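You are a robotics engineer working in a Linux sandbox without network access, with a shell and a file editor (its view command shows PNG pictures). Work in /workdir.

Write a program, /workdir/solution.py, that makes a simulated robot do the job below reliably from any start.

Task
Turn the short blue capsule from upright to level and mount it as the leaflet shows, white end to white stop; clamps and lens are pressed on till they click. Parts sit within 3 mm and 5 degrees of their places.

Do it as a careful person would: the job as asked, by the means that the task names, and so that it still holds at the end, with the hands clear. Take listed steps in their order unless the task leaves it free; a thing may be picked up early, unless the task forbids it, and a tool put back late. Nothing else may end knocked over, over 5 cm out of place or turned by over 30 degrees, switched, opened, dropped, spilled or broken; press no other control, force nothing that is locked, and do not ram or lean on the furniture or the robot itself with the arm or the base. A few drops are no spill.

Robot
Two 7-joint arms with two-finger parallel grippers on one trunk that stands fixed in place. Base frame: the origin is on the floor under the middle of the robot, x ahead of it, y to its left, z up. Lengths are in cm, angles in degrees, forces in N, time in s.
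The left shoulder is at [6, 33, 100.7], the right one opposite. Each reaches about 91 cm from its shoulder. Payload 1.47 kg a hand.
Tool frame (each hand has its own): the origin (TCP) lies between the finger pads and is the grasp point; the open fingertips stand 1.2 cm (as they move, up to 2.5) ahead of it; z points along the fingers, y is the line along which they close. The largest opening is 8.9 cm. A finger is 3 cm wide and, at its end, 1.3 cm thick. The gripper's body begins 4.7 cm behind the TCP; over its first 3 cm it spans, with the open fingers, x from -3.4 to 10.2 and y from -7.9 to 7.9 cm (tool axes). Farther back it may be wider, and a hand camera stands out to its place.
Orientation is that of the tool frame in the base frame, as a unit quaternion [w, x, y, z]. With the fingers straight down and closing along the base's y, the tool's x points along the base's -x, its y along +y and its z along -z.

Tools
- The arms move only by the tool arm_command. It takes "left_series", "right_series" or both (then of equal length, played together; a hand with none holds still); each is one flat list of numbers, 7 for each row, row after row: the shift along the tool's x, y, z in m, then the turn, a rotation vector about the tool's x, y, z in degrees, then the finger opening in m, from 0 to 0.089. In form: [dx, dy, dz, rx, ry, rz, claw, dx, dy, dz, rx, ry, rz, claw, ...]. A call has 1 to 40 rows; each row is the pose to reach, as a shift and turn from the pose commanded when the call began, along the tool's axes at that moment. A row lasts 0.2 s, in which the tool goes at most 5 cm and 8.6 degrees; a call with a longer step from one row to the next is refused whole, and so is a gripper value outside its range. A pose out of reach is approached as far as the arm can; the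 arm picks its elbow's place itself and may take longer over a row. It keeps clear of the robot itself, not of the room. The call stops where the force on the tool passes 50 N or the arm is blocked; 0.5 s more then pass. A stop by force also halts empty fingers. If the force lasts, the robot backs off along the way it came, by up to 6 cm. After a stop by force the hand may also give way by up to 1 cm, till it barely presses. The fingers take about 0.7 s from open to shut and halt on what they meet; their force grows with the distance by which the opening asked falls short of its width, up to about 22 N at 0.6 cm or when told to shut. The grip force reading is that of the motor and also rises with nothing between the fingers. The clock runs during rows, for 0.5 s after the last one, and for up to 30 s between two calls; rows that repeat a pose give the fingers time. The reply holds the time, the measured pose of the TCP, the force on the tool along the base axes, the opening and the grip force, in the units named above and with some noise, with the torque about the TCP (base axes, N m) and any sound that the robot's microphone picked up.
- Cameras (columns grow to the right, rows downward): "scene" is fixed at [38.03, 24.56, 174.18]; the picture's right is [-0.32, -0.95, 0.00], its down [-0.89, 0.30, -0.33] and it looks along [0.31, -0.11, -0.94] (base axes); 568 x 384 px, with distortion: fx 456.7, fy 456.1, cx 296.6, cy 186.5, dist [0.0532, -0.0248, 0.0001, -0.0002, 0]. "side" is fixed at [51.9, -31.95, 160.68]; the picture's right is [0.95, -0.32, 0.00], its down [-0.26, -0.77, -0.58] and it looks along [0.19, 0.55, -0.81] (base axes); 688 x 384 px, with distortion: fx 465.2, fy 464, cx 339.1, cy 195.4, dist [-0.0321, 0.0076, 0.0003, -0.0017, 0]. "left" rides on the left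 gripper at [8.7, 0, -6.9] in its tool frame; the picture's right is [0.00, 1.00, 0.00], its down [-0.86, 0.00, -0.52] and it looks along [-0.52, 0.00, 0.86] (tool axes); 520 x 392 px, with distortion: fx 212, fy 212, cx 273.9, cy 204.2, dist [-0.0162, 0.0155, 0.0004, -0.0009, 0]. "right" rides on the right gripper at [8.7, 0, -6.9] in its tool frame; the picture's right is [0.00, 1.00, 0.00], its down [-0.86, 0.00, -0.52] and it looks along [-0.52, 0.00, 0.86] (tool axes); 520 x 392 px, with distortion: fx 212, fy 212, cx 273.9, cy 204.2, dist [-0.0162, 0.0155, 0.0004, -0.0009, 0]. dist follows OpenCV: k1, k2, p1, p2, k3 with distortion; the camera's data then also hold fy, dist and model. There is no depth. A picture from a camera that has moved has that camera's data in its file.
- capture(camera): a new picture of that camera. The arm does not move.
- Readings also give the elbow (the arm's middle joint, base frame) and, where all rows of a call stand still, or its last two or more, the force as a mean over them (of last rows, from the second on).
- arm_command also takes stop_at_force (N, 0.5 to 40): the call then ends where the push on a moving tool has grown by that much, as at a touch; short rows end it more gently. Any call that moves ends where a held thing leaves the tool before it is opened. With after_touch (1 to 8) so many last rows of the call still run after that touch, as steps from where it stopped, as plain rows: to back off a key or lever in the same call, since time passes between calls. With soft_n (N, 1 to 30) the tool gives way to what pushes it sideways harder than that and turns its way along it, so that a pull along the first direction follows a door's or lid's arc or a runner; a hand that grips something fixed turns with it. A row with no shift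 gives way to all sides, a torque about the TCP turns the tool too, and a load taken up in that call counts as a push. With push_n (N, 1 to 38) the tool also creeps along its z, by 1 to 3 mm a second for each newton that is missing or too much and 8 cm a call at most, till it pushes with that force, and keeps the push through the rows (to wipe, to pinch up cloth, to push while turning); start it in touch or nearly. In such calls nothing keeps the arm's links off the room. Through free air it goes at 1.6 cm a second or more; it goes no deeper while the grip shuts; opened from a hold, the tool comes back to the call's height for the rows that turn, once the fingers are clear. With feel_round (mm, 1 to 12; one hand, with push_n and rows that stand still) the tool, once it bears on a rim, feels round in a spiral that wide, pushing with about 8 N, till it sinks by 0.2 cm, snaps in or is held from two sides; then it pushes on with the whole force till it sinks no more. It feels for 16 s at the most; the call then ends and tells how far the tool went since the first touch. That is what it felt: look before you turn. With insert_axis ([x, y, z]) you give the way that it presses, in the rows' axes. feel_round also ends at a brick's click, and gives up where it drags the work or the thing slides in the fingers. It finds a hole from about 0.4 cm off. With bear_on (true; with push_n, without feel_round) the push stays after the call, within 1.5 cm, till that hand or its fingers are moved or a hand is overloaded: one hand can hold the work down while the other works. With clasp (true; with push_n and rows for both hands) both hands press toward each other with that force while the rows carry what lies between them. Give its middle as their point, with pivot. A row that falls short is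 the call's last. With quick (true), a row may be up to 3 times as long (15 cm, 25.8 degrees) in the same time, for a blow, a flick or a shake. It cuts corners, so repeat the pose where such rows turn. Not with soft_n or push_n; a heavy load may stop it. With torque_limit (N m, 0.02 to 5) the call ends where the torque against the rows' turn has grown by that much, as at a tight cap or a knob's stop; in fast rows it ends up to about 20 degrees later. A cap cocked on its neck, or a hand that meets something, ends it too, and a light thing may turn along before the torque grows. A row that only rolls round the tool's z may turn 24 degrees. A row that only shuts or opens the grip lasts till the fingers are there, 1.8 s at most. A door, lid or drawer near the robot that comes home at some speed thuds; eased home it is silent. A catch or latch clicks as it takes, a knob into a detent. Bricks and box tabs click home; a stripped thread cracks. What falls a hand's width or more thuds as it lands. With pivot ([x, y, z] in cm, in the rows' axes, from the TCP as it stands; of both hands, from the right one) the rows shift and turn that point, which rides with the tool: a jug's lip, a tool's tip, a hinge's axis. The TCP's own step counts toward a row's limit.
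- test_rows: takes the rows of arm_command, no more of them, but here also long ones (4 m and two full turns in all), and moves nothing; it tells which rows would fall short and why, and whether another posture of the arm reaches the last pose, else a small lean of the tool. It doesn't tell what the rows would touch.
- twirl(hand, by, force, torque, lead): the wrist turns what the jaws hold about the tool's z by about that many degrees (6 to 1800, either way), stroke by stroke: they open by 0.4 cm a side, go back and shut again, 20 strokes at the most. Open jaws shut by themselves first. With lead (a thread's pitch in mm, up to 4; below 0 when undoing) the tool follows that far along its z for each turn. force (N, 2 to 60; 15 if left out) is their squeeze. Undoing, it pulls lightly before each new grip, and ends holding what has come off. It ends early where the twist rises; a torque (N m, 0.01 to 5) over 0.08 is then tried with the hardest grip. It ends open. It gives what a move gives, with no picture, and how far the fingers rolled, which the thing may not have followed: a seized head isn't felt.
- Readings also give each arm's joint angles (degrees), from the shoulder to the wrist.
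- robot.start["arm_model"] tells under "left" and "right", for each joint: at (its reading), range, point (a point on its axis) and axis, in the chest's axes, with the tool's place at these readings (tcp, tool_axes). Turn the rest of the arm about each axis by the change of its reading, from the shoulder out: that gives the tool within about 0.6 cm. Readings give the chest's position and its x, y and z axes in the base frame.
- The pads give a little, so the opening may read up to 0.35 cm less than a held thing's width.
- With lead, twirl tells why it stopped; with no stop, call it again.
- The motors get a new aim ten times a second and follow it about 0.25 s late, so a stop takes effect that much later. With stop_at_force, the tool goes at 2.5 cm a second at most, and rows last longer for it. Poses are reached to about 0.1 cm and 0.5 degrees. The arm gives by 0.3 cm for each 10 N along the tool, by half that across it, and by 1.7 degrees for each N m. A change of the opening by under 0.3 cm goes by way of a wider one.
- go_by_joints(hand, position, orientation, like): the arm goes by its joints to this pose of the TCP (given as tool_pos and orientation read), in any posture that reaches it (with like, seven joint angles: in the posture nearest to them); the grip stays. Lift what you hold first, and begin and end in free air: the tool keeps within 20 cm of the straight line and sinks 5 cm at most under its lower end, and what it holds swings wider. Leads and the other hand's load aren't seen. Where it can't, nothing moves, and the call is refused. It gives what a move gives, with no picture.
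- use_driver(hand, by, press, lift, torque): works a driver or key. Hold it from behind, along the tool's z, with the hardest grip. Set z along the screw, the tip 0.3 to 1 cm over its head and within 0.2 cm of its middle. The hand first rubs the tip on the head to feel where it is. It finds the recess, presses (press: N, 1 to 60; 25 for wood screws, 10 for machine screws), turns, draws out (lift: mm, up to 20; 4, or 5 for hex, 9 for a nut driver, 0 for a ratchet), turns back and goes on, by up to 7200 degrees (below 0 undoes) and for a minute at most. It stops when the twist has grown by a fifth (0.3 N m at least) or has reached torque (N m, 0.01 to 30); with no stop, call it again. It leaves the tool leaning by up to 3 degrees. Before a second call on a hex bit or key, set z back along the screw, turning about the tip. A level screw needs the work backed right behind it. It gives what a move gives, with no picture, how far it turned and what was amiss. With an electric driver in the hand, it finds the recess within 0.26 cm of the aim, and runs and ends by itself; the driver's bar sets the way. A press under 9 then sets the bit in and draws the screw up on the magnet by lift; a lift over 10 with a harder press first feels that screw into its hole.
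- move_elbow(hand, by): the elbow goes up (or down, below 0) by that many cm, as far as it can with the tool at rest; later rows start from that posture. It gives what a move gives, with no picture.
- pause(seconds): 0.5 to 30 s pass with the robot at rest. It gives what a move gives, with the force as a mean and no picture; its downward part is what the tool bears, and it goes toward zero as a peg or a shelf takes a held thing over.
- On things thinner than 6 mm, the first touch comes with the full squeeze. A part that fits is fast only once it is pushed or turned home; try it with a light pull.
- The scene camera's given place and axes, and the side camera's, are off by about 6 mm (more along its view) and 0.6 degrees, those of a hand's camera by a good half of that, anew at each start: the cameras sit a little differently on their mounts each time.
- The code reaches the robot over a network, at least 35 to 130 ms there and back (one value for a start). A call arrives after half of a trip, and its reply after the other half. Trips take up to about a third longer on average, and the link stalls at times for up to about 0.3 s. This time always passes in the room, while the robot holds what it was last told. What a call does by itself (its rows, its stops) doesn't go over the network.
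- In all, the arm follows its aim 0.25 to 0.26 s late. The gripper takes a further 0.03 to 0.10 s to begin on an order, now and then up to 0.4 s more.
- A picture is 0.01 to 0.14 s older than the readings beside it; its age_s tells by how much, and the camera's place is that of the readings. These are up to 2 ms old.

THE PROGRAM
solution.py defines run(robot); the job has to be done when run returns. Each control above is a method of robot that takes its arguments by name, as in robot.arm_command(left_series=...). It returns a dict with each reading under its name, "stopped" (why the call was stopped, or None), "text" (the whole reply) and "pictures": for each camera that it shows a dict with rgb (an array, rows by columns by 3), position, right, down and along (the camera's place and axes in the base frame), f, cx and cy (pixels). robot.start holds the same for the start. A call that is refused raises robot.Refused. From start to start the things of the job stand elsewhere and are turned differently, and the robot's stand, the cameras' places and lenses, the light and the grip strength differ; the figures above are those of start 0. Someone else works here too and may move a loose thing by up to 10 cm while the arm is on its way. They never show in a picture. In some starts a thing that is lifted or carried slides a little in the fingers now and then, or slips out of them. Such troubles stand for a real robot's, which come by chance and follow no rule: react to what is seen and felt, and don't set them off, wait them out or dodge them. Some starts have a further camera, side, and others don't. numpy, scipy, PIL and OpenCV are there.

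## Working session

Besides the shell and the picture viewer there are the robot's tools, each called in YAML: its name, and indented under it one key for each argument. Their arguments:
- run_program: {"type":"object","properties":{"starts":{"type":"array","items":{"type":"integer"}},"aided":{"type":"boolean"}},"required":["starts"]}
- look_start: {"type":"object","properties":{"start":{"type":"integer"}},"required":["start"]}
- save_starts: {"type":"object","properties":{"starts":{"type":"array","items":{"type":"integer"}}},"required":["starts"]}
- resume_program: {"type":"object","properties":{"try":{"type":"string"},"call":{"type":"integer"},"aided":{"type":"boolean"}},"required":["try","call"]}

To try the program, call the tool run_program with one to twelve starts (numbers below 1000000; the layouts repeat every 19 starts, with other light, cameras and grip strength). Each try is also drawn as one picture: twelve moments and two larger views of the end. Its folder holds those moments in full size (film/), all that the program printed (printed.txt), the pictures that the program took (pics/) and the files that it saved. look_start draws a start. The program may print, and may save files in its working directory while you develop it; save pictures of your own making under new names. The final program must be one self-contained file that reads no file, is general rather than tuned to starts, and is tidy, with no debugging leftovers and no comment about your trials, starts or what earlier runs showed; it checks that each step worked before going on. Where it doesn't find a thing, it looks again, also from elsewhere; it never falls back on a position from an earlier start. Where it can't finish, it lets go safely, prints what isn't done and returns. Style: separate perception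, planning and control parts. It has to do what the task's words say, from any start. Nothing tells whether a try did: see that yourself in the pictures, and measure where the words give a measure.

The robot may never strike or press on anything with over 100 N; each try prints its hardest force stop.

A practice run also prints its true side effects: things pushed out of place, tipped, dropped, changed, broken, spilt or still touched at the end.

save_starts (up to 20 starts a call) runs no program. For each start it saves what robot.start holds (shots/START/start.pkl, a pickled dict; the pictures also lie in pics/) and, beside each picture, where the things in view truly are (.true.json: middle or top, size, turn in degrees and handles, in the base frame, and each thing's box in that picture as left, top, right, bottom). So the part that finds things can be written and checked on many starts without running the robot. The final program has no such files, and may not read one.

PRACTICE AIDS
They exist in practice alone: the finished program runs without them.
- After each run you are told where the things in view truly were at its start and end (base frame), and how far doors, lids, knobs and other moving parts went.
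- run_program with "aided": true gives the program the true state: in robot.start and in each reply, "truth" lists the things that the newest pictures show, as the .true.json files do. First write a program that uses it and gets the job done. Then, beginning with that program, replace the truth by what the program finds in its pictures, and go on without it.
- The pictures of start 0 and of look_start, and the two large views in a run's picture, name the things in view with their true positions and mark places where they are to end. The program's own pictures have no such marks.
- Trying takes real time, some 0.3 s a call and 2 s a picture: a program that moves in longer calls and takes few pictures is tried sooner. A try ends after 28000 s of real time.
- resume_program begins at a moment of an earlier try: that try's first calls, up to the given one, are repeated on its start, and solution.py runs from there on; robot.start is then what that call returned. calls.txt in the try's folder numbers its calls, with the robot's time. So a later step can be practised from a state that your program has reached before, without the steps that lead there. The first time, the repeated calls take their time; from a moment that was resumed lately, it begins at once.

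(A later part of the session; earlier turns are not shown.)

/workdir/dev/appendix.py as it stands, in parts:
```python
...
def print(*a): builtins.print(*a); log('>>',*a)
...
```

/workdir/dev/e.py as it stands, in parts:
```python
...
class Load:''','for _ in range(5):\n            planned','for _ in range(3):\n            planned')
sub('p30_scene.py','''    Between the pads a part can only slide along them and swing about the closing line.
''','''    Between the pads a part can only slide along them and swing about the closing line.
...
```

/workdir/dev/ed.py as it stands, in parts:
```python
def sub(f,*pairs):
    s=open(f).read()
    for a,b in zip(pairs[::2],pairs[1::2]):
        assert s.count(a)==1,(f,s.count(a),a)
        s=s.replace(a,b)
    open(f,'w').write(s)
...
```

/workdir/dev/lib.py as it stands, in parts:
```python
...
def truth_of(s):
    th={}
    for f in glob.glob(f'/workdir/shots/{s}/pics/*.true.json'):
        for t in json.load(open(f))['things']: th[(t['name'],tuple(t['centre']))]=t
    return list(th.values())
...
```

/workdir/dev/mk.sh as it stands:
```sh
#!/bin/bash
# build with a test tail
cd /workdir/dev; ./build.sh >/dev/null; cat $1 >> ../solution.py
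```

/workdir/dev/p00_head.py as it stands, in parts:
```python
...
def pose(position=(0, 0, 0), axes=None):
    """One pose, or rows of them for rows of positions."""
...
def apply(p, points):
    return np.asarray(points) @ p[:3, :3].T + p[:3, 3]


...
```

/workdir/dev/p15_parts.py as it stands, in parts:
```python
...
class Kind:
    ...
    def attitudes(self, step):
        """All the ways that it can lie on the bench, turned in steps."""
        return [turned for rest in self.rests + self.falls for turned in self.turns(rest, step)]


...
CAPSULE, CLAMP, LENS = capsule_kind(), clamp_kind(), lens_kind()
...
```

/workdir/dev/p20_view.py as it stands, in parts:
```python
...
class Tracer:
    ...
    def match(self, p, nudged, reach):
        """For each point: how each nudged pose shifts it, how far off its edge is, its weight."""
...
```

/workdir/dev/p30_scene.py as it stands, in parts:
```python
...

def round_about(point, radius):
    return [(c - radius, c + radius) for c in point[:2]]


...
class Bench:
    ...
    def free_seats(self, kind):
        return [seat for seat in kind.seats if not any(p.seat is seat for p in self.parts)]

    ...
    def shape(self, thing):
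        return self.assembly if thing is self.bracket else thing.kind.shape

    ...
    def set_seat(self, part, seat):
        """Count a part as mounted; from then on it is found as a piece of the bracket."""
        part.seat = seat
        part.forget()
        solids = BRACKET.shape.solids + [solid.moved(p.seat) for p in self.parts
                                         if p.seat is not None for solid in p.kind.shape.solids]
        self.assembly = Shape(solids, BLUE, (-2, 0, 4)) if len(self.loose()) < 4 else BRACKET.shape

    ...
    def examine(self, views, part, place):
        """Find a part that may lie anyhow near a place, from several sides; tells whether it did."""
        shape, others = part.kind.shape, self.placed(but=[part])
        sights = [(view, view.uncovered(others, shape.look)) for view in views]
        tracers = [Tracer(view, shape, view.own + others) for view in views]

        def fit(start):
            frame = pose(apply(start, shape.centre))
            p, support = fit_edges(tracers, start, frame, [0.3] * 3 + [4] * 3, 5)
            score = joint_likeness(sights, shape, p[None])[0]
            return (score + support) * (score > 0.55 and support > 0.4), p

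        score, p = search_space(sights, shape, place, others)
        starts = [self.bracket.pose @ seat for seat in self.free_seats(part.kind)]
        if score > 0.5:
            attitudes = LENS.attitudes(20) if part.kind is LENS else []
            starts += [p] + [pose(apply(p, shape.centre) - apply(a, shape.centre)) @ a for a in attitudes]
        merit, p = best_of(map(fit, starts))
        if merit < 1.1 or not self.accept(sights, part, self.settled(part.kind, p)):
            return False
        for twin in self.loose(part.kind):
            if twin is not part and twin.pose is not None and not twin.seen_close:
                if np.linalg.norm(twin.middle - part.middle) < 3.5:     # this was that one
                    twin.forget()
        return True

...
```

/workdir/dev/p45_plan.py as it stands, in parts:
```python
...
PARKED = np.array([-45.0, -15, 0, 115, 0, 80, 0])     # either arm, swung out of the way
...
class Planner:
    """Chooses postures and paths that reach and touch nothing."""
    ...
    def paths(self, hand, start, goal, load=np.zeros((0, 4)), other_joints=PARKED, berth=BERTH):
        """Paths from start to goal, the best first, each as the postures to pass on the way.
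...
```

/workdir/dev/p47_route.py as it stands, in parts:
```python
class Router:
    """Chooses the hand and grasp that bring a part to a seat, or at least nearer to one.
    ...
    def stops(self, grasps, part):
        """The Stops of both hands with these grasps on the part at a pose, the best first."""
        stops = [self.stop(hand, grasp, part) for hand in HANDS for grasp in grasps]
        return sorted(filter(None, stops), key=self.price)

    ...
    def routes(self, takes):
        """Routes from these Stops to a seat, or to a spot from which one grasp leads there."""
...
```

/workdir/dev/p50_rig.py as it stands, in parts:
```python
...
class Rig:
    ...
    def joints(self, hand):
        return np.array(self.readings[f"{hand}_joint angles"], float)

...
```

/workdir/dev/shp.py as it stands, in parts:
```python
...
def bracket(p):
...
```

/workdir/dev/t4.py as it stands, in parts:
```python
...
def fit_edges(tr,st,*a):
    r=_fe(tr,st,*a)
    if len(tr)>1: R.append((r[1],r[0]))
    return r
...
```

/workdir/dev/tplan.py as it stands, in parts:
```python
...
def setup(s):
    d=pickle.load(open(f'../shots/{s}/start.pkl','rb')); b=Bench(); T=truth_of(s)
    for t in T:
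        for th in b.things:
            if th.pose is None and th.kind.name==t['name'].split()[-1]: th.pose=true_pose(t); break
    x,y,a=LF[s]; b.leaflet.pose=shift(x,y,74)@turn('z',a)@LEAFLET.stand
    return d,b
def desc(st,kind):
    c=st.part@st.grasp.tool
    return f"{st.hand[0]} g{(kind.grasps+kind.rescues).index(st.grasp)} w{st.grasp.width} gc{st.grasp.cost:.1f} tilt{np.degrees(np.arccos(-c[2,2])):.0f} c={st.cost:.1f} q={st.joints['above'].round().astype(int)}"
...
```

```bash
cd /workdir/dev; cat p55_skills.py p60_job.py
```

```text
# ======================================================================
# Control: looking, taking and placing
# ======================================================================

FEELING_PATTERN = [(0, 0)] + [(r * np.cos(a), r * np.sin(a)) for r, count in ((0.17, 6), (0.33, 9))
                              for a in np.arange(count) * 2.4]


@dataclass
class Load:
    """A part in a hand."""
    thing: Thing
    grasp: Grasp    # as it really lies in the fingers

    @property
    def grip(self):
        return inverse(self.grasp.tool)

    @grip.setter
    def grip(self, p):
        self.grasp = replace(self.grasp, tool=inverse(p))

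    def balls(self):
        points = apply(self.grip, self.thing.kind.shape.skin[::8])
        return np.c_[points, np.full(len(points), 0.3)]


class Worker:
    """The skills of the robot; each checks its outcome and raises Trouble if that is bad."""

    def __init__(self, robot):
        self.rig, self.bench = Rig(robot), Bench()
        self.planner = Planner(robot.start, self.bench)
        self.fixed_cameras = [c for c in ("scene", "side") if c in robot.start["pictures"]]
        self.mounts = {hand: [] for hand in HANDS}      # measurements of how its camera sits
        self.loads = dict.fromkeys(HANDS)

    # ---------- looking ----------

    def look(self, camera):
        """A View from a camera, knowing what of the robot is in its way."""
        view = View(self.rig.picture(camera))
        view.arms = np.concatenate([self.planner.cover(hand, self.rig.joints(hand))
                                    for hand in HANDS if hand != camera])
        if camera in HANDS:
            opening, load = round(self.rig.width(camera), 1), self.loads[camera]
            view.tool = self.rig.tool(camera)
            view.own = [(finger_shape(opening), view.tool), (palm_shape(opening), view.tool)]
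            mounts = self.mounts[camera]
            if load:
                view.own.append((load.thing.kind.shape, view.tool @ load.grip))
            elif len(mounts) < 7:
                twist, support = fit_mount(view, opening)
                mounts += [twist] * int(support > 0.7)
            if mounts:
                view.pose = view.tool @ CAMERA @ from_twist(np.median(mounts, axis=0))
        return view

    def overview(self):
        """Views from the fixed cameras, with both arms out of the way."""
        for hand in HANDS:
            self.park(hand)
        views = [self.look(camera) for camera in self.fixed_cameras]
        for view in views if self.bench.bracket.seen_close else ():
            self.bench.align(view)
        return views

    def looks_at(self, target, distance, angles):
        """Views of a target from the hands' cameras, for each (slant, swing) that is in reach."""
        for slant, swing in angles:
            lookout = self.planner.lookout(target, distance, slant, swing)
            if lookout:
                hand, joints = lookout
                self.travel(hand, joints)
                self.rig.move(hand, self.rig.aims[hand])
                yield self.look(hand)

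    def scan(self):
        """Lists of views of the bench: from the fixed cameras, then piece by piece from above."""
        yield self.overview()
        for x, y in ((64, 0), (64, 32), (64, -32), (80, 25), (80, -25)):
            for view in self.looks_at(np.array([x, y, BENCH]), 42, [(15, 0)]):
                yield [view]

    def inspect(self, thing):
        """Measure a thing from close by, from other sides too if need be."""
        slant = 45 if thing.middle[2] > BENCH + 6 else 20
        for view in self.looks_at(thing.middle, 27, [(slant, 0), (40, 50), (40, -50)]):
            if self.bench.measure(view, thing):
                return
        thing.forget()
        raise Trouble(f"the {thing.kind.name} does not show from close by")

    def examine(self, part, place):
        """Look for a part near a place from three sides; tells whether it was found."""
        distance = 24 if part.kind is LENS else 31
        views = list(self.looks_at(place, distance, [(10, 0), (42, 65), (42, -65)]))
        if len(views) < 3:
            views += self.looks_at(place, distance, [(42, 0)])
        if views and gap(pose(place), self.bench.bracket.pose)[0] < 22:
            self.bench.locate(views[0], self.bench.bracket, 4.0)
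        return len(views) > 1 and self.bench.examine(views, part, place)

    def track_down(self, part):
        """Find a part that is lost, however it lies."""
        for k, views in enumerate(self.scan()):
            part.pose = self.bench.sighting(views, part)    # for now, to keep clear of it
            if part.pose is not None and self.examine(part, part.middle):
                return
            part.forget()
            if k == 0 and self.examine(part, self.bench.bracket.middle):
                return
        raise Lost(f"the {part.kind.name} is nowhere to be seen")

    def watch(self, hand, thing):
        """Take a new picture and measure in it the hand's load, if any, and a thing on the bench."""
        view, load = self.look(hand), self.loads[hand]
        if load:
            kind = load.thing.kind
            grip, support = fit_grip(view, kind, load.grip, self.rig.width(hand))
            if support > 0.4:
                load.grip = grip
                view.own[2] = (kind.shape, view.tool @ grip)
        if thing and not self.bench.locate(view, thing):
            thing.forget()
            raise Trouble(f"the {thing.kind.name} is no longer where it was")
        return view

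    # ---------- moving ----------

    def check(self, hand, stopped=None):
        """Raise Trouble if the hand has lost its load or a move was cut short."""
        load = self.loads[hand]
        if load and (self.rig.width(hand) < load.grasp.width - 0.8 or "left the" in str(stopped)):
            self.loads[hand] = None
            for _ in range(2):      # a call that notices the loss ends early
                self.rig.grip(hand, load.grasp.opening)
            raise Trouble(f"the {load.thing.kind.name} slipped out of the fingers")
        if stopped:
            raise Trouble(f"the {hand} arm was stopped: {stopped}")

    def go(self, hand, target, step=2.0, **options):
        """A straight move that has to arrive."""
        self.check(hand, self.rig.move(hand, target, step, **options))
        if not near(self.rig.tool(hand), target, 0.6, 2.5):
            raise Trouble(f"the {hand} arm does not reach its aim")

    def travel(self, hand, goal):
        """Go through free air to a posture, once the other arm is out of the way."""
        if goal is not PARKED:
            self.park(other_hand(hand))
        load = self.loads[hand].balls() if self.loads[hand] else np.zeros((0, 4))
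        for attempt in range(4):
            paths = self.planner.paths(hand, self.rig.joints(hand), goal, load,
                                       self.rig.joints(other_hand(hand)))
            if len(paths) <= attempt:
                break
            try:
                for joints in paths[attempt]:
                    self.check(hand, self.rig.swing(hand, self.planner.arms[hand], joints))
                return
            except self.rig.robot.Refused:
                continue
        if goal is PARKED or self.is_parked(hand):
            raise Trouble(f"the {hand} arm has no free path")
        self.travel(hand, PARKED)
        self.travel(hand, goal)

    def is_parked(self, hand):
        return np.abs(self.rig.joints(hand) - PARKED)[:6].max() < 12

    def park(self, hand):
        if not self.is_parked(hand):
            self.travel(hand, PARKED)

    def draw_back(self, hand):
        """Take an open hand straight out from among the things, and up."""
        tool = self.rig.aims[hand]
        if self.planner.lowest(tool) < BENCH + HEADROOM:
            tool = tool @ shift(z=-BACK)
            self.rig.move(hand, tool, 1.0)
        tall = any(p.pose is None or p.pose[2, 3] > BENCH + 6 for p in self.bench.loose(CAPSULE))
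        lack = BENCH + (19 if tall else HEADROOM) - self.planner.lowest(tool)
        if lack > 0.3:
            self.rig.move(hand, shift(z=lack) @ tool)

    # ---------- taking ----------

    def take(self, thing, stop):
        """Grasp a part, with a new look at each step on the way in."""
        hand, grasp, kind = stop.hand, stop.grasp, thing.kind
        self.travel(hand, stop.joints["clear"])
        self.rig.grip(hand, grasp.opening)
        self.go(hand, stop.clear)
        self.bench.measure_neighbours(self.watch(hand, thing), thing)
        height = stop.clear[2, 3] - (stop.part @ grasp.tool @ shift(z=-BACK))[2, 3]
        steps = [(h, BACK) for h in np.linspace(height, 0, int(height / 5 + 0.7) + 1)[1:]]
        for rise, back in steps + [(0, 3), (0, 0)]:
            part = thing.nearest(stop.part)
            if not near(part, stop.part, 2.5, 15) or not self.planner.fits(hand, grasp, thing, part):
                raise Moved(f"the {kind.name} is not where the grasp was planned")
            target = shift(z=rise) @ part @ grasp.tool @ shift(z=-back)
            self.go(hand, target, 0.5, stop_at_force=6)
            if back:
                self.watch(hand, thing)
        grip = inverse(self.rig.tool(hand)) @ thing.nearest(stop.part)
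        self.rig.grip(hand, 0)
        if abs(self.rig.width(hand) - grasp.width) > 0.6:
            self.rig.grip(hand, grasp.opening)
            thing.forget()
            raise Trouble(f"the fingers did not close on the {kind.name}")
        self.loads[hand] = Load(thing, replace(grasp, tool=inverse(between_pads(grip, grasp))))
        thing.forget()

    def lift(self, hand):
        """Raise the load straight up, high enough to travel, and see how it lies in the fingers."""
        load, tool = self.loads[hand], self.rig.aims[hand]
        lack = BENCH + HEADROOM - apply(tool @ load.grip, load.thing.kind.shape.corners)[:, 2].min()
        if lack > 0.3:
            self.go(hand, shift(z=lack) @ tool, 1.0)
            self.watch(hand, None)

    # ---------- placing ----------

    def bring(self, hand, part):
        """Carry the load to high over a pose that it is to take; gives the Stop there."""
        self.lift(hand)
        load, obstacles = self.loads[hand], self.planner.obstacles(hand)
        kind = load.thing.kind
        stop = (self.planner.stop(hand, kind, load.grasp, part, obstacles)
                or self.planner.best_stop(hand, kind, load.grasp, part, obstacles))
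        if stop is None:
            raise Trouble(f"the {kind.name} can't be put there as it is held")
        if not near(self.rig.tool(hand), stop.above, 4, 15):
            self.travel(hand, stop.joints["above"])
        self.go(hand, stop.above)
        return stop

    def lower(self, hand, target, force):
        """Lower the tool to a pose till its load touches; gives how far over it that was."""
        self.rig.move(hand, shift(z=-0.8) @ target, force / 12, stop_at_force=force)
        self.check(hand)
        return self.rig.tool(hand)[2, 3] - target[2, 3]

    def ease(self, hand, tare):
        """Take the push or pull off the load."""
        for _ in range(4):
            force = (self.rig.force - tare)[2]
            if abs(force) < 2:
                break
            self.rig.rise(hand, force / 25)

    def holds(self, hand, tare):
        """Whether the load stays where it is under a light pull; if not, it ends a little up."""
        start = self.rig.tool(hand)[2, 3]
        self.ease(hand, tare)
        for _ in range(5):
            self.rig.rise(hand, 0.22)
            if (self.rig.force - tare)[2] < -2.6:
                self.rig.move(hand, shift(z=start - self.rig.aims[hand][2, 3]) @ self.rig.aims[hand])
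                return True
            if self.rig.tool(hand)[2, 3] > start + 0.55:
                break
        return False

    def press(self, hand, target, tare):
        """Press a load that is in its guides home; tells whether it sits."""
        kind = self.loads[hand].thing.kind
        for force in (kind.touch + 3, kind.touch * 2 + 5) if kind.clicks else (7,):
            if not self.rig.clicked:
                self.check(hand, self.rig.push(hand, force, 8))
        if kind.clicks:
            return self.holds(hand, tare)
        return abs(self.rig.tool(hand)[2, 3] - target[2, 3]) < 0.5

    def seat(self, hand, target, tries):
        """Feel the load into its seat from just over it; tells whether it sits.

        A lead-in pushes the load toward the seat; on a flat rim, spots round about are tried.
        """
        kind = self.loads[hand].thing.kind
        tare, self.rig.clicked = self.rig.feel(hand), False
        spots, aim, pressed = iter(FEELING_PATTERN), target, 0
        for _ in range(tries):
            short = self.lower(hand, aim, kind.touch)
            if short > kind.entry and kind is not LENS and not self.rig.clicked:
                self.check(hand, self.rig.push(hand, kind.touch, 5))
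                short = self.rig.tool(hand)[2, 3] - target[2, 3]
            aside, here = (self.rig.force - tare) * (1, 1, 0), self.rig.tool(hand)
            if self.rig.clicked or -0.65 < short <= kind.entry:
                if self.press(hand, target, tare):
                    self.ease(hand, tare)
                    return True
                pressed += 1
            if short <= -0.65 or pressed > 1:
                break
            if np.linalg.norm(aside) > 1.8 and kind is not LENS:
                off = (here[:3, 3] - target[:3, 3]) * (1, 1, 0) + 0.15 * unit(aside)
                aim = target = pose(off) @ target
            else:
                aim = pose((*next(spots), 0)) @ target
            height = max(short, kind.entry) + 0.7
            self.rig.move(hand, shift(z=height - short) @ here, 0.3)
            self.rig.move(hand, shift(z=height) @ aim, 0.3)
        return False

    def let_go(self, hand):
        self.rig.grip(hand, self.loads[hand].grasp.opening)
        self.loads[hand] = None
        self.draw_back(hand)

    def peek(self, hand):
        """Measure the bracket from beside a load that hides it from straight above."""
        above, load = self.rig.aims[hand], self.loads[hand].balls()
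        sides = [above @ shift(y=y) for y in (11, -11, 8, -8)]
        sides = [p for p in sides if self.planner.passable(hand, self.rig.joints(hand), p, load)]
        for side in sides[:2]:
            self.go(hand, side, 3.0)
            view = self.watch(hand, None)
            self.go(hand, above, 3.0)
            if self.bench.locate(view, self.bench.bracket):
                return
        raise Trouble("the bracket does not show beside the load")

    def mount(self, hand, seat, planned):
        """Put the load into its seat on the bracket; planned is its pose there as it was routed."""
        load, bracket = self.loads[hand], self.bench.bracket
        part, kind = load.thing, load.thing.kind
        in_sight = None if kind is CAPSULE else bracket

        def aim():
            return Thing(kind, bracket.pose @ seat).nearest(planned)

        def line_up():
            """Bring the load to just over its seat; tells whether that stayed where it was."""
            if in_sight:
                self.watch(hand, bracket)
            else:
                self.peek(hand)
            for height in (kind.hover + 2.5, kind.hover, kind.hover)[0 if in_sight else 2:]:
                if not near(aim(), planned, 2.5, 12):
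                    return False
                self.go(hand, shift(z=height) @ aim() @ load.grasp.tool, 0.5, stop_at_force=6)
                self.watch(hand, in_sight)
            if near(aim(), planned, 2.5, 12):
                self.go(hand, shift(z=kind.hover) @ aim() @ load.grasp.tool)
            return near(aim(), planned, 2.5, 12)

        here = self.rig.tool(hand)
        seated = near(here @ load.grip, aim(), 0.7, 6) and self.seat(hand, here, 1)
        for tries in (3, 7, len(FEELING_PATTERN)):
            if not seated:
                planned = self.bring(hand, aim()).part
                seated = line_up() and self.seat(hand, aim() @ load.grasp.tool, tries)
        if not seated:
            raise Trouble(f"the {kind.name} does not go into its seat")
        self.let_go(hand)
        self.confirm(hand, part, seat)

    def confirm(self, hand, part, seat):
        """Count a part as mounted if a picture shows it in its seat."""
        bracket = self.bench.bracket
        part.pose = bracket.pose @ seat
        further = self.looks_at(part.middle, 27, [(25, 0), (40, 50), (40, -50)])
        for view in itertools.chain([self.look(hand)], further):
            self.bench.locate(view, bracket, 4.0)
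            if self.bench.shows_seated(view, part, seat):
                return self.bench.set_seat(part, seat)
        part.forget()
        raise Trouble(f"the {part.kind.name} does not show in its seat")

    def set_down(self, hand, spot):
        """Put the load down on the bench and leave it there."""
        self.lift(hand)
        load = self.loads[hand]
        part = load.thing
        spot = self.bring(hand, self.planner.footing(load.grasp, spot)).part
        self.watch(hand, None)
        self.go(hand, shift(z=2) @ spot @ load.grasp.tool)
        self.lower(hand, spot @ load.grasp.tool, 3)
        part.pose = shift(z=BENCH - apply(spot, part.kind.shape.corners)[:, 2].min()) @ spot
        self.let_go(hand)

    def put_aside(self, hand):
        """Set the load down on any free spot that the hand reaches."""
        self.lift(hand)
        load, obstacles = self.loads[hand], self.planner.obstacles(hand)
        kind = load.thing.kind
        for rest, place in itertools.product(kind.rests + kind.falls,
                                             self.planner.resting_places(load.thing)):
            spots = [self.planner.footing(load.grasp, pose(place) @ turned)
                     for turned in kind.turns(rest, 30)]
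            stop = cheapest(self.planner.best_stop(hand, kind, load.grasp, spot, obstacles)
                            for spot in spots)
            if stop and stop.cost < 4:
                return self.set_down(hand, stop.part)
        raise Trouble(f"there is no place to put the {kind.name} down")

    def give_up(self, hand):
        """Lower the load straight down till it bears on something, and let it go there."""
        load, tool = self.loads[hand], self.rig.tool(hand)
        height = apply(tool @ load.grip, load.thing.kind.shape.corners)[:, 2].min() - BENCH
        self.lower(hand, shift(z=-height) @ tool, 4)
        self.let_go(hand)
# ======================================================================
# The job
# ======================================================================

class Job:
    """The leaflet's steps in their order, each tried again when it goes wrong."""

    STEPS = (CAPSULE, CLAMP, CLAMP, LENS)
    TRIES = 14      # for each step; setting a part down for a new grasp counts as one

    def __init__(self, robot):
        self.worker = Worker(robot)
        self.bench, self.planner = self.worker.bench, self.worker.planner
        self.shunned = collections.Counter()    # failures of each (hand, grasp)
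        self.surveyed = False
        self.searches = 0       # of the whole bench, in vain

    def find(self, kind):
        """Make sure of where the bracket and the loose parts of a kind are."""
        worker, bench, bracket = self.worker, self.bench, self.bench.bracket
        if bracket.pose is None:
            for views in worker.scan():
                bench.survey(views, [bracket] + bench.parts * (not self.surveyed))
                self.surveyed = True
                if bracket.pose is not None:
                    break
            else:
                raise Lost("the bracket is nowhere to be seen")
        if not bracket.seen_close:
            worker.inspect(bracket)
        for part in bench.loose(kind) * 2:      # finding one clamp can put the other in doubt
            if part.pose is None:
                worker.track_down(part)
            if kind.white_end and not part.seen_close:
                worker.inspect(part)

    def choose(self, kind):
        """The best route for a part of this kind; one that has fallen comes first."""
        parts = [part for part in self.bench.loose(kind) if part.pose is not None]
        for group in ([p for p in parts if p.fallen], [p for p in parts if not p.fallen]):
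            route = cheapest(Router(self.planner, part, self.shunned).route() for part in group)
            if route:
                return route
        for part in parts:
            part.forget()
        raise Trouble(f"no way leads from the {kind.name} to its seat")

    def advance(self, kind):
        """Bring one part of this kind to its seat, or a step nearer to it."""
        self.find(kind)
        route = self.choose(kind)
        hand = route.take.hand
        try:
            self.worker.take(route.thing, route.take)
            if route.leave is None:
                self.worker.put_aside(hand)
            elif route.seat is None:
                self.worker.set_down(hand, route.leave.part)
            else:
                self.worker.mount(hand, route.seat, route.leave.part)
        except Trouble as trouble:
            self.shunned[hand, route.take.grasp] += not isinstance(trouble, Moved)
            raise

    def attempt(self, action, *arguments):
        """Do something that may fail; tells whether it worked."""
        try:
            action(*arguments)
        except (Trouble, self.worker.rig.robot.Refused) as trouble:
            print(f"Trouble: {trouble}.")
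            self.searches += isinstance(trouble, Lost)
            return False
        return True

    def clear_hands(self):
        """Get both hands empty and clear of the things."""
        worker = self.worker
        for hand in HANDS:
            for release in (worker.put_aside, worker.put_aside, worker.give_up):
                if worker.loads[hand]:
                    self.attempt(release, hand)
            self.attempt(worker.draw_back, hand)

    def step(self, kind):
        """Mount one part of this kind; tells whether that was done."""
        count = len(self.bench.loose(kind))
        for _ in range(self.TRIES):
            if not self.attempt(self.advance, kind):
                self.clear_hands()
            if len(self.bench.loose(kind)) < count:
                return True
            if self.searches == 3:
                break
        return False

    def run(self):
        self.clear_hands()
        done = all(self.step(kind) for kind in self.STEPS)
        for hand in HANDS:
            self.attempt(self.worker.park, hand)
        if done:
            print("Done: capsule, both clamps and lens are mounted.")
        else:
            print("Not mounted:", ", ".join(part.kind.name for part in self.bench.loose()))


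def run(robot):
    Job(robot).run()
```

```bash
cd /workdir/dev; cat appendix.py lib.py t4.py t5.py t6.py ed.py sh.py
```

```text
# ---------------- DEV APPENDIX ----------------
import pickle, time, traceback, builtins
np.set_printoptions(precision=2, suppress=True, linewidth=200)
LOG=[]; TRUTH={'t':None}; LOGF=open('log.txt','w'); DROP={}
def log(*a): builtins.print(*a,file=LOGF,flush=True)
def print(*a): builtins.print(*a); log('>>',*a)
def true_pose(t):
    c=t['centre']; n=t['name']
    if 'blue' in n:
        if t['tilt']==90 and c[2]>82: return shift(c[0],c[1],74)@turn('z',t['yaw']+180)@CAPSULE.stand
        return shift(*c)@turn('z',t['yaw'])@shift(z=-0.4) if t['tilt']<3 else None
    h={'bracket':2.6,'clamp':3.55,'lens':1.1}[n.split()[-1]]
    return shift(c[0],c[1],c[2]-h)@turn('z',t['yaw']) if t['tilt']<4 else None
def terr(kind,p):
    if not TRUTH['t'] or p is None: return ''
    ts=[t for t in TRUTH['t'] if t['name'].split()[-1]==kind.name]
    if not ts: return 'notruth'
    m=apply(p,kind.shape.centre); t=min(ts,key=lambda t:np.linalg.norm(np.array(t['centre'])-m))
    if true_pose(t) is None: return f"ERRC {m-t['centre']} tilt {np.degrees(np.arccos(np.clip(p[2,2],-1,1))):.0f} vs {t['tilt']} yaw {np.degrees(np.arctan2(p[1,0],p[0,0])):.0f} vs {t['yaw']} z{t['centre'][2]}"
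    q=Thing(kind,true_pose(t)).nearest(p)
    return f"ERR {to_twist(inverse(q)@p)} tilt{t['tilt']}"
def _wrap(cls,name,after,before=None):
    f=getattr(cls,name) if cls else globals()[name]
    def g(*a,**k):
        t0=time.process_time()
        if before: before(*a,**k)
        r=f(*a,**k); after(r,time.process_time()-t0,*a,**k); return r
    if cls: setattr(cls,name,g)
    else: globals()[name]=g
def _call(r,dt,self,hand,aim,control,/,**k):
    R=self.readings
    if R.get('truth'): note(R['truth'],self)
    NC[0]+=1
    ex={a:b for a,b in k.items() if 'series' not in a and a not in('hand','position','orientation','like','insert_axis')}
    n=len(k.get(hand+'_series',[]))//7
    extra=[l[:150] for l in R['text'].split('\n') if not l.startswith(('left_','right_','chest','clock','right joints','left joints','stopped'))]
    log(f"   #{NC[0]} t={R['clock']} {hand[0]} {'goj' if not n else 'rows%d'%n} {ex or ''} at {np.array(R[hand+'_tool_pos'])} e{self.tool(hand)[:3,3]-aim[:3,3]} F{self.force} w{R[hand+'_gripper_width']}",(f"q{self.joints(hand).round().astype(int)}" if not n else ''),(r[:110] if r else ''),extra or '')
NC=[0]; KNOWN=[]
def note(truth,rig):
    TRUTH['t']=truth
    for t in truth:
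        c=np.array(t['centre']); n=t['name'].split()[-1]
        if any(rig.claws[h]==0 and rig.width(h)>1 and np.linalg.norm(rig.tool(h)[:3,3]-c)<7 for h in HANDS): continue
        if not any(k[0]==n and np.linalg.norm(k[1]-c)<0.5 and abs(k[2]-t['tilt'])<8 for k in KNOWN):
            KNOWN.append((n,c,t['tilt'])); log('STATE',n,c,t['tilt'],t['yaw'])
_wrap(Rig,'call',_call)
def _picture(self,camera):
    r=self.robot.capture(camera=camera); NC[0]+=1
    if r.get('truth'): note(r['truth'],self)
    return r['pictures'][camera]
Rig.picture=_picture
def _look(v,dt,self,cam):
    LOG.append(dict(cam=cam,rgb=v.rgb.astype('uint8'),pose=v.pose,focal=v.focal,centre=v.centre,lens=v.lens,arms=v.arms,tool=v.tool,truth=TRUTH['t'],width=self.rig.width(cam) if cam in HANDS else None,
        load=(self.loads[cam].thing.kind.name,self.loads[cam].grip) if self.loads.get(cam) else None,things=[(t.kind.name,t.pose,t.seen_close,t.seat) for t in self.bench.things]))
    log(f"  look {len(LOG)-1} {cam} {dt:.1f}s", np.median(self.mounts[cam],axis=0) if cam in HANDS and 0<len(self.mounts[cam])<3 and not self.loads[cam] else '')
_wrap(Worker,'look',_look)
_KS={k.shape:k for k in(BRACKET,CAPSULE,CLAMP,LENS)}
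def _found(tag):
    def f(r,dt,*a):
        k=_KS.get([x for x in a if isinstance(x,Shape)][0],BRACKET)
        log('   ',tag,k.name,'%.2f'%r[0],None if r[1] is None else r[1][:3,3],terr(k,r[1]),'%.1fs'%dt)
    return f
_wrap(None,'search_bench',_found('search')); _wrap(None,'search_space',_found('SPACE'))
_wrap(None,'fit_edges',lambda r,dt,tr,*a: log('    FREEFIT %.2f'%r[1],terr(_KS[tr[0].shape],r[0])) if len(tr)>1 and r[1]>(0.7 if tr[0].shape is LENS.shape else 0.35) else None)
_wrap(None,'white_contrast',lambda r,dt,*a: log('    white %.2f'%r) if abs(r)<0.7 and r else None)
_wrap(None,'fit_mount',lambda r,dt,v,o: log('    mount',r[0],'%.2f'%r[1]) if r[1]<0.75 else None)
_wrap(None,'fit_grip',lambda r,dt,v,kind,grip,o: log('    grip',kind.name,'d',to_twist(r[0]@inverse(grip)),'%.2f'%r[1],terr(kind,v.tool@r[0]),'%.1fs'%dt))
_wrap(Bench,'refine',lambda r,dt,b,v,th,start,play: log('    refine',th.kind.name,r[0][:3,3],'d',to_twist(inverse(start)@r[0])[[0,1,2,5]],'%.2f'%r[1],terr(th.kind,r[0])))
_wrap(Bench,'settled',lambda r,dt,b,k,p: log('    SETTLED',k.name,r[:3,3],r[2,:3],terr(k,r)))
_wrap(Bench,'shows_seated',lambda r,dt,b,v,p,s: log('    SHOWS',p.kind.name,r))
def _gi(g,kind): return (kind.grasps+kind.rescues).index(g) if g in kind.grasps+kind.rescues else f'PLUCK w{g.width:.1f} gc{g.cost:.1f}'
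def _d(st,kind): return st and f"{st.hand} g{_gi(st.grasp,kind)} c={st.cost:.1f} q={st.joints['above'].round().astype(int)} at {st.part[:3,3]} up{st.part[2,:3].round(1)}"
_wrap(Job,'choose',lambda r,dt,j,kind: log('ROUTE',kind.name,_d(r.take,kind),'->',_d(r.leave,kind),'SEAT' if r.seat is not None else 'DOWN','%.1fs'%dt))
for _n in('lower','holds','press','seat'): _wrap(Worker,_n,lambda r,dt,*a,_n=_n: log('  ',_n.upper(),'=',r))
for _n in('take','mount','set_down','inspect','examine','track_down','overview','confirm','put_aside','give_up'): _wrap(Worker,_n,lambda *a,**k:None,lambda *a,_n=_n,**k: log('==',_n))
_run=run
def run(robot):
    TRUTH['t']=robot.start.get('truth')
    try: _run(robot)
    except Exception: print(traceback.format_exc())
    log('CPU',time.process_time())
    pickle.dump(LOG,open('log.pkl','wb'))
import glob,pickle,json,sys,time
for f in sorted(glob.glob('/workdir/dev/p[0-9][0-9]_*.py')): exec(compile(open(f).read(),f,'exec'))
sys.path.insert(0,'/workdir/dev'); from mont import mont
np.set_printoptions(precision=2,suppress=True,linewidth=170)
def truth_of(s):
    th={}
    for f in glob.glob(f'/workdir/shots/{s}/pics/*.true.json'):
        for t in json.load(open(f))['things']: th[(t['name'],tuple(t['centre']))]=t
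    return list(th.values())
def true_pose(t):
    c=t['centre']; n=t['name']
    if 'blue' in n:
        if t['tilt']>45: return shift(c[0],c[1],74)@turn('z',t['yaw']+180)@CAPSULE.stand
        return shift(*c)@turn('z',t['yaw'])@shift(z=-0.4)
    h={'bracket':2.6,'clamp':3.55,'lens':1.1,'leaflet':13.3}[n.split()[-1]]
    X=shift(c[0],c[1],c[2]-h)@turn('z',t['yaw'])
    return X@shift(0,-9.65)@LEAFLET.stand if n=='leaflet' else X
def overlay(v,items,sc=1,gam=0.7):
    im=(255*np.clip(v.rgb[...,::-1]/230,0,1)**gam).astype('uint8')
    im=cv2.resize(im,None,fx=sc,fy=sc,interpolation=cv2.INTER_CUBIC)
    for sh,p in items:
        if p is None: continue
        i,o=sh.edges_from(apply(inverse(p),v.eye)); u=v.pixels(apply(p,sh.points[i])); u=u[v.inside(u)]
        for a in (u+0.5)*sc-0.5: cv2.circle(im,(int(a[0]*16),int(a[1]*16)),6,(0,0,255),-1,cv2.LINE_AA,4)
    return im
def calibrate(v,w,starts=True):
    tool=v.pose@inverse(CAMERA); w=round(w,1); res=[]
    for o in (grid((-.5,0,.5),(-.4,0,.4),[0]) if starts else [np.zeros(3)]):
        res.append(fit_edges(v,finger_shape(w),v.pose@pose(o)@inverse(CAMERA),v.pose,[.4]*3+[.3]*3,10,[(palm_shape(w),tool)],outline_only=True))
    p,sup=max(res,key=lambda r:r[1])
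    return inverse(v.pose)@tool@inverse(p)@v.pose,sup

KINDS={k.name:k for k in (LEAFLET,BRACKET,CAPSULE,CLAMP,LENS)}
def load_log(n):
    n=str(n).split('_'); return pickle.load(open(glob.glob(f'/workdir/runs/{int(n[0]):03d}_'+('*' if len(n)==1 else 'start'+n[1])+'/log.pkl')[0],'rb'))
def view_of(e):
    v=View(dict(right=e['pose'][:3,0],down=e['pose'][:3,1],along=e['pose'][:3,2],position=e['pose'][:3,3],f=e['focal'][0],fy=e['focal'][1],cx=e['centre'][0],cy=e['centre'][1],dist=e['lens'],rgb=e['rgb']))
    v.arms=e['arms']; v.tool=e['tool']
    if e['tool'] is not None:
        o=round(e['width'],1); v.own=[(finger_shape(o),v.tool),(palm_shape(o),v.tool)]
        if e['load']: v.own.append((KINDS[e['load'][0]].shape,v.tool@e['load'][1]))
    return v
def bench_of(e):
    b=Bench()
    for t,(n,p,c,seat) in zip(b.things,e['things']):
        t.pose,t.seen_close=p,c
        if seat is not None: b.set_seat(t,min(t.kind.seats,key=lambda s:np.abs(s-seat).sum()))
    return b
def show(n,idx,out='/workdir/m1.png',sc=1,cols=3,ov=True):
    L=load_log(n); ims=[]
    for i in idx:
        e=L[i]; v=view_of(e); b=bench_of(L[min(i+1,len(L)-1)])
        im=overlay(v,(b.placed()+v.own[2:]) if ov else [],sc); cv2.putText(im,f'{n}:{i}',(4,16),0,0.5,(0,255,255),1); ims.append(im)
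    h=max(i.shape[0] for i in ims); w=max(i.shape[1] for i in ims)
    ims=[cv2.copyMakeBorder(i,0,h-i.shape[0],0,w-i.shape[1],0) for i in ims]; cols=min(cols,len(ims))
    ims+=[ims[0]*0]*(-len(ims)%cols)
    cv2.imwrite(out,np.vstack([np.hstack(ims[k:k+cols]) for k in range(0,len(ims),cols)]))
exec(open('/workdir/dev/lib.py').read())
L=load_log(sys.argv[1]); kind=KINDS[sys.argv[2]]
_fe=fit_edges
def fit_edges(tr,st,*a):
    r=_fe(tr,st,*a)
    if len(tr)>1: R.append((r[1],r[0]))
    return r
for i in map(int,sys.argv[3:]):
    views=[view_of(L[j]) for j in range(i,i+3)]; b=bench_of(L[i+2]); R=[]
    t=[t for t in L[i]['truth'] if kind.name in t['name']][0]
    part=b.loose(kind)[0]; t0=time.time(); ok=b.examine(views,part,np.array(t['centre']))
    print(ok,t['tilt'],t['yaw'],part.middle-t['centre'],part.pose[:3,2],'%.0fs'%(time.time()-t0))
    for s,p in sorted(R,key=lambda r:-r[0])[:8]: print('   %.2f'%s,p[:3,2],'%.2f'%joint_likeness([(v,v.uncovered()) for v in views],kind.shape,p[None])[0])
exec(open('/workdir/dev/lib.py').read())
L=load_log('25_9')
def resid(v,shape,p,mid):
    tr=Tracer(v,shape,v.own); q,s=fit_edges([tr],p,pose(mid),[0.3]*3+[0.01]*3,3)
    if not s: return np.nan,np.nan
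    _,off,w=tr.match(q,[q],3); return s,np.minimum(np.abs(off),1.5).mean()
for name,prof in dict(old=[(1.1, 0), (1.1, 1.42), (1.0, 1.8), (0.7, 2.08), (0.35, 2.2)],b=[(1.1,0),(1.1,1.3),(1.0,1.7),(0.75,2.02),(0.35,2.2)],c=[(1.1,0),(1.1,1.2),(0.99,1.6),(0.7,1.97),(0.3,2.18)],d=[(1.08,0),(1.08,1.4),(0.97,1.8),(0.7,2.1),(0.3,2.28)]).items():
  shape=Shape([Solid(lathe(prof,32),ORANGE,smooth=True)],ORANGE,(0,0,1.1),0.5); print(name)
  for idx in ([53,54,55],[76,77,78],[81,82,83],[84,85,86]):
    views=[view_of(L[j]) for j in idx]; mid=np.array([t for t in L[idx[0]]['truth'] if 'lens' in t['name']][0]['centre']); R=[]
    for a in LENS.attitudes(15):
        p=pose(mid-apply(a,shape.centre))@a; r=np.array([resid(v,shape,p,mid) for v in views]); R.append((r[:,1].mean(),r[:,0].mean(),a[:3,2].round(1),r[:,1]))
    print('  ',idx[0],' | '.join('%.2f %.2f %s'%r[:3] for r in sorted(R,key=lambda r:r[0])[:5]))
exec(open('/workdir/dev/lib.py').read())
L=load_log('25_9'); ims=[]; shape=LENS.shape
for i in (76,77,78,84,85,86):
    v=view_of(L[i]); mid=np.array([t for t in L[i]['truth'] if 'lens' in t['name']][0]['centre'])
    a=turn('z',53)@LENS.falls[0]; p=pose(mid-apply(a,shape.centre))@a
    tr=Tracer(v,shape,v.own); q,s=fit_edges([tr],p,pose(mid),[0.3]*3+[0.01]*3,3); _,off,w=tr.match(q,[q],3)
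    px=v.pixels(apply(q,shape.points[tr.chosen])); c=v.pixels(mid); r=212*2.0/np.linalg.norm(v.eye-mid); k=200/r
    M=np.array([[k,0,200-c[0]*k],[0,k,200-c[1]*k]]); im=cv2.warpAffine(v.rgb[...,::-1].astype('uint8'),M,(400,400),flags=cv2.INTER_CUBIC)
    for u,o in zip(px,off): cv2.circle(im,tuple(((u-c)*k+200).astype(int).tolist()),2,(0,255,0) if abs(o)<1 else (255,0,0) if o>0 else (0,0,255),-1)
    ims.append(im); print(s,len(px))
cv2.imwrite('/workdir/m1.png',np.vstack([np.hstack(ims[:3]),np.hstack(ims[3:])]))
def sub(f,*pairs):
    s=open(f).read()
    for a,b in zip(pairs[::2],pairs[1::2]):
        assert s.count(a)==1,(f,s.count(a),a)
        s=s.replace(a,b)
    open(f,'w').write(s)
def between(f,a,b,new):
    s=open(f).read(); i=s.index(a); j=s.index(b,i) if b else len(s)
    open(f,'w').write(s[:i]+new+s[j:])
exec(open('/workdir/dev/lib.py').read())
a=[x for x in sys.argv[2:] if x.isdigit()]
show(sys.argv[1],list(map(int,a)),sc=2 if 'x2' in sys.argv else 1,ov='raw' not in sys.argv,cols=2 if len(a)==4 or 'x2' in sys.argv else 3)
```

```bash
cd /workdir/dev; export OMP_NUM_THREADS=1 OPENBLAS_NUM_THREADS=1
python - <<'P'
exec(open('ed.py').read())
sub('p30_scene.py','''            attitudes = LENS.attitudes(20) if part.kind is LENS else []
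            starts += [p] + [pose(apply(p, shape.centre) - apply(a, shape.centre)) @ a for a in attitudes]
''','''            starts.append(lens_attitude(tracers, fit(p)[1]) if part.kind is LENS else p)
''','''def round_about(''','''def lens_attitude(tracers, rough):
    """The pose of the lens, which is nearly a ball: only its fine outline tells how it lies."""
    centre = LENS.shape.centre
    middle = apply(rough, centre)

    def misfit(p):
        fits = (fit_edges([t], p, pose(middle), [0.3] * 3 + [0.01] * 3, 3) for t in tracers)
        offsets = [tracer.match(q, [], 3)[1] for tracer, (q, seen) in zip(tracers, fits) if seen]
        blur = np.minimum(np.abs(np.concatenate([[1.5], *offsets])), 1.5).mean()
        return blur + 0.05 * (p[2, 2] < -0.5)       # it seldom stands on its dome

    return min([rough] + [pose(middle - apply(a, centre)) @ a for a in LENS.attitudes(10)], key=misfit)


def round_about(''')
P
sed -i 's/^    for s,p in sorted(R.*$//' t4.py
python t4.py 25_9 lens 53 76 81 84; ls ../runs | tail -30; grep -l "SPACE lens" ../runs/*/log.txt
```

```text
True 0 88.0 [-0.    0.09  0.  ] [0. 0. 1.] 11s
True 90 -37.0 [0.02 0.05 0.  ] [-0.61 -0.79  0.  ] 9s
True 90 -37.0 [-0.    0.16  0.  ] [-0.61 -0.79  0.  ] 11s
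True 90 -37.0 [ 0.18 -0.09  0.  ] [-0.61 -0.79  0.  ] 12s
017_start4
018_start0
018_start1
018_start2
018_start4
019_start2
020_start2
021_start0
022_start1
023_start0
023_start10
023_start11
023_start12
023_start13
023_start2
023_start3
023_start5
023_start6
023_start7
023_start8
023_start9
024_start11
024_start12
024_start3
024_start5
024_start9
025_start11
025_start2
025_start4
025_start9
../runs/025_start9/log.txt
```

```bash
cd /workdir/dev; export OMP_NUM_THREADS=1 OPENBLAS_NUM_THREADS=1; (python tplan.py 0 10 > o1.txt 2>&1 &) ; python tplan.py 10 19 > o2.txt 2>&1; sleep 20; cat o1.txt o2.txt; ./mk.sh drop.py
```

```text
10  look right [60.73 -3.68 93.39] [ 34.  22.  -0.  99. -26.  49. 130.] 2 0.3s
10  look right [ 53.29 -21.35 100.34] [  17.  -13.    1.  133.  -24.   38. -130.] 1 0.3s
10   capsule l g34 w5.6 gc1.4 tilt50 c=0.2 q=[ 55  49  -3  65 -54  45 -96] -> l g34 w5.6 gc1.4 tilt40 c=0.8 q=[ 47  61   5  56   8  24 -18] DOWN [ 59.83 -33.   120.  ] 2 1 2.6s 0.5s
10   capsule r g15 w5.6 gc0.0 tilt0 c=0.0 q=[   0   19    0  109    0   52 -120] -> r g15 w5.6 gc0.0 tilt0 c=0.0 q=[ 22  46   1  66  -1  68 -22] SEAT 1 1 1.8s 0.4s
10   clamp l g0 w7.8 gc0.0 tilt0 c=0.0 q=[ 6 46 -1 64  1 70 60] -> l g0 w7.8 gc0.0 tilt0 c=0.0 q=[26 27  2 94 -1 58 28] DOWN [ 58.31   6.   180.  ] 1 1 3.2s 0.2s
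10   clamp r g0 w7.8 gc0.0 tilt0 c=0.0 q=[  38   41   -2   72    1   67 -144] -> r g0 w7.8 gc0.0 tilt0 c=0.2 q=[ 20  35   0  82   0  63 -24] SEAT 1 2 4.1s 0.3s
10   clamp l g0 w7.8 gc0.0 tilt0 c=0.0 q=[  8  23   1 100  -1  56 120] -> l g0 w7.8 gc0.0 tilt0 c=0.0 q=[26 27  2 94 -1 58 28] DOWN [ 58.31   6.   180.  ] 1 1 1.1s 0.2s
10   clamp r g2 w7.8 gc0.2 tilt10 c=0.0 q=[40 34 -1 86 -7 53 42] -> r g2 w7.8 gc0.2 tilt10 c=0.1 q=[ 21  46   2  65   3  59 -23] SEAT 1 1 1.1s 0.3s
10   lens l g2 w2.2 gc0.2 tilt10 c=0.6 q=[19 36  1 84 -2 50 10] -> l g2 w2.2 gc0.2 tilt10 c=1.0 q=[33 53  0 56  0 62 -2] SEAT 1 2 3.9s 0.2s
11  look left [65.49 21.92 93.39] [   1.   19.    4.  103.   25.   48. -130.] 1 0.3s
11  look right [ 65.36 -21.19 100.34] [  18.    9.   -3.  109.  -22.   40. -134.] 1 0.3s
11   capsule r g17 w5.6 gc0.4 tilt90 c=0.8 q=[  28   37   -3  103 -110   72  144] -> r g17 w5.6 gc0.4 tilt0 c=0.0 q=[27 32 -1 89  0 59 26] DOWN [59.83 -6.    0.  ] 1 1 1.6s 0.3s
11   capsule l g15 w5.6 gc0.0 tilt0 c=0.0 q=[36 44  0 68  0 67 36] -> l g15 w5.6 gc0.0 tilt0 c=0.0 q=[16 41  1 73 -1 65  0] SEAT 1 1 2.2s 0.3s
11   clamp l g0 w7.8 gc0.0 tilt0 c=0.0 q=[ 1 27  0 95  0 58 78] -> l g0 w7.8 gc0.0 tilt0 c=0.2 q=[15 31  1 89 -1 60  0] SEAT 1 2 3.0s 0.3s
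11   clamp l g2 w7.8 gc0.2 tilt10 c=0.0 q=[  9  26   1  95 -10  64 124] -> l g2 w7.8 gc0.2 tilt10 c=0.1 q=[16 42  1 72 -1 55  0] SEAT 1 1 1.1s 0.4s
Traceback (most recent call last):
  File "/workdir/dev/tplan.py", line 34, in <module>
    d,b=setup(s); play(d,b,s)
                  ~~~~^^^^^^^
  File "/workdir/dev/tplan.py", line 24, in play
    p2=P.paths(h,r.take.joints['above'],r.leave.joints['above'],load,o)
                                        ^^^^^^^^^^^^^^
AttributeError: 'NoneType' object has no attribute 'joints'
```

```bash
cd /workdir/dev; cat tplan.py; sleep 60; cat o1.txt | cut -c1-200; python - <<'P'
exec(open('lib.py').read())
for t in truth_of(11): print(t['name'],t['centre'],t['yaw'])
P
```

```text
exec(open('lib.py').read())
LF={0:(92,8,-85),1:(94,-14,-80),2:(76.5,13,-92),3:(87,-1.5,-81),4:(86,1,-86),5:(81,3,-98),6:(91,4,-90),7:(83,7.5,-83),8:(96,-16.5,-78),9:(90,-16.5,-98),10:(86,-7.5,-80),11:(89.5,-7,-75),12:(90,4,-99),13:(77.6,-7.3,-99),14:(93.5,2,-99),15:(87,-10,-97),16:(86.5,-12,-90),17:(88,6,-97),18:(84.5,-7,-88)}
def setup(s):
    d=pickle.load(open(f'../shots/{s}/start.pkl','rb')); b=Bench(); T=truth_of(s)
    for t in T:
        for th in b.things:
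            if th.pose is None and th.kind.name==t['name'].split()[-1]: th.pose=true_pose(t); break
    x,y,a=LF[s]; b.leaflet.pose=shift(x,y,74)@turn('z',a)@LEAFLET.stand
    return d,b
def desc(st,kind):
    c=st.part@st.grasp.tool
    return f"{st.hand[0]} g{(kind.grasps+kind.rescues).index(st.grasp)} w{st.grasp.width} gc{st.grasp.cost:.1f} tilt{np.degrees(np.arccos(-c[2,2])):.0f} c={st.cost:.1f} q={st.joints['above'].round().astype(int)}"
def play(d,b,tag):
    P=Planner(d,b); q={h:PARKED for h in HANDS}
    for th in(b.bracket,b.parts[0]):
        t0=time.time(); h,j=P.lookout(apply(th.pose,th.kind.shape.corners.mean(0)),27,45 if th.kind is CAPSULE else 20); print(tag,' look',h,P.arms[h].tool(j)[:3,3],j.round(),len(P.paths(h,PARKED,j)[0]),'%.1fs'%(time.time()-t0))
    for kind in(CAPSULE,CLAMP,CLAMP,LENS):
        for it in range(3):
            t0=time.time()
            try:
                r=cheapest(Router(P,p,collections.Counter()).route() for p in b.loose(kind)); t1=time.time(); h=r.take.hand; o=q[HANDS[1-HANDS.index(h)]]
                p1=P.paths(h,q[h],r.take.joints['clear'],np.zeros((0,4)),o); keep=r.thing.pose; r.thing.pose=None
                load=np.c_[apply(inverse(r.take.grasp.tool),kind.shape.skin[::8]),np.full(len(kind.shape.skin[::8]),0.3)]
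                p2=P.paths(h,r.take.joints['above'],r.leave.joints['above'],load,o)
                if not p1 or not p2: raise Trouble(f'path {len(p1)} {len(p2)} '+desc(r.take,kind)+desc(r.leave,kind))
                p1,p2=p1[0],p2[0]
            except Trouble as e: print(tag,'  FAIL',kind.name,e); return False
            print(tag,' ',kind.name,desc(r.take,kind),'->',desc(r.leave,kind),'SEAT' if r.seat is not None else f'DOWN {to_twist(r.leave.part)[[0,1,5]]}',len(p1),len(p2),f'{t1-t0:.1f}s {time.time()-t1:.1f}s')
            if r.seat is not None: b.set_seat(r.thing,r.seat); break
            r.thing.pose=r.leave.part
    return True
if __name__=='__main__':
  for s in range(int(sys.argv[1]),int(sys.argv[2])):
    d,b=setup(s); play(d,b,s)
capsule bracket [68.6, 14.5, 76.6] -17.0
short blue capsule [73.2, -23.6, 82.5] 142.0
black strap clamp [64.8, 32.0, 77.5] -103.0
black strap clamp [62.0, 26.7, 77.5] -71.0
orange lens [79.1, -0.6, 75.1] -2.0
```

```bash
cd /workdir/dev; export OMP_NUM_THREADS=1 OPENBLAS_NUM_THREADS=1; ps aux | grep tplan | head -3; cat o1.txt | cut -c1-180; cat > t.py <<'P'
exec(open('tplan.py').read().split("if __name__")[0])
d,b=setup(11); P=Planner(d,b)
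for p in b.parts[:3]: b.set_seat(p,b.free_seats(p.kind)[0])
R=Router(P,b.parts[3],collections.Counter())
takes=R.stops(LENS.grasps,b.parts[3].pose)
for t in takes: print(desc(t,LENS), len(P.paths(t.hand,PARKED,t.joints['clear'])))
print('--')
for t in R.stops(LENS.grasps,b.bracket.pose@LENS.seats[0]): print(desc(t,LENS))
print(len(R.routes(takes)))
P
python t.py; grep -h "ROUTE lens" ../runs/02*_start11/log.txt
```

```text
agent     5754  0.0  0.0   4320  2620 ?        S    10:06   0:00 grep tplan
--
l g2 w2.2 gc0.2 tilt10 c=0.2 q=[18 32  0 90 -5 48 24]
l g1 w2.2 gc0.2 tilt10 c=0.2 q=[ 20  32  -6  90   9  49 153]
l g0 w2.2 gc0.0 tilt0 c=0.4 q=[16 41  1 73 -1 66  0]
l g3 w2.2 gc0.6 tilt20 c=0.8 q=[  20   26   -2  103  -12   32 -149]
r g3 w2.2 gc0.6 tilt20 c=2.9 q=[  44   62   -7   42   -7   60 -139]
0
ROUTE lens right g3 c=2.6 q=[ 29  61 -14  47  20  55 160] at [78.9  -0.79 74.  ] up[0. 0. 1.] -> right g3 c=2.2 q=[ 33  59   4  47   7  56 149] at [68.74 14.85 80.42] up[0. 0. 1.] SEAT 4.5s
```

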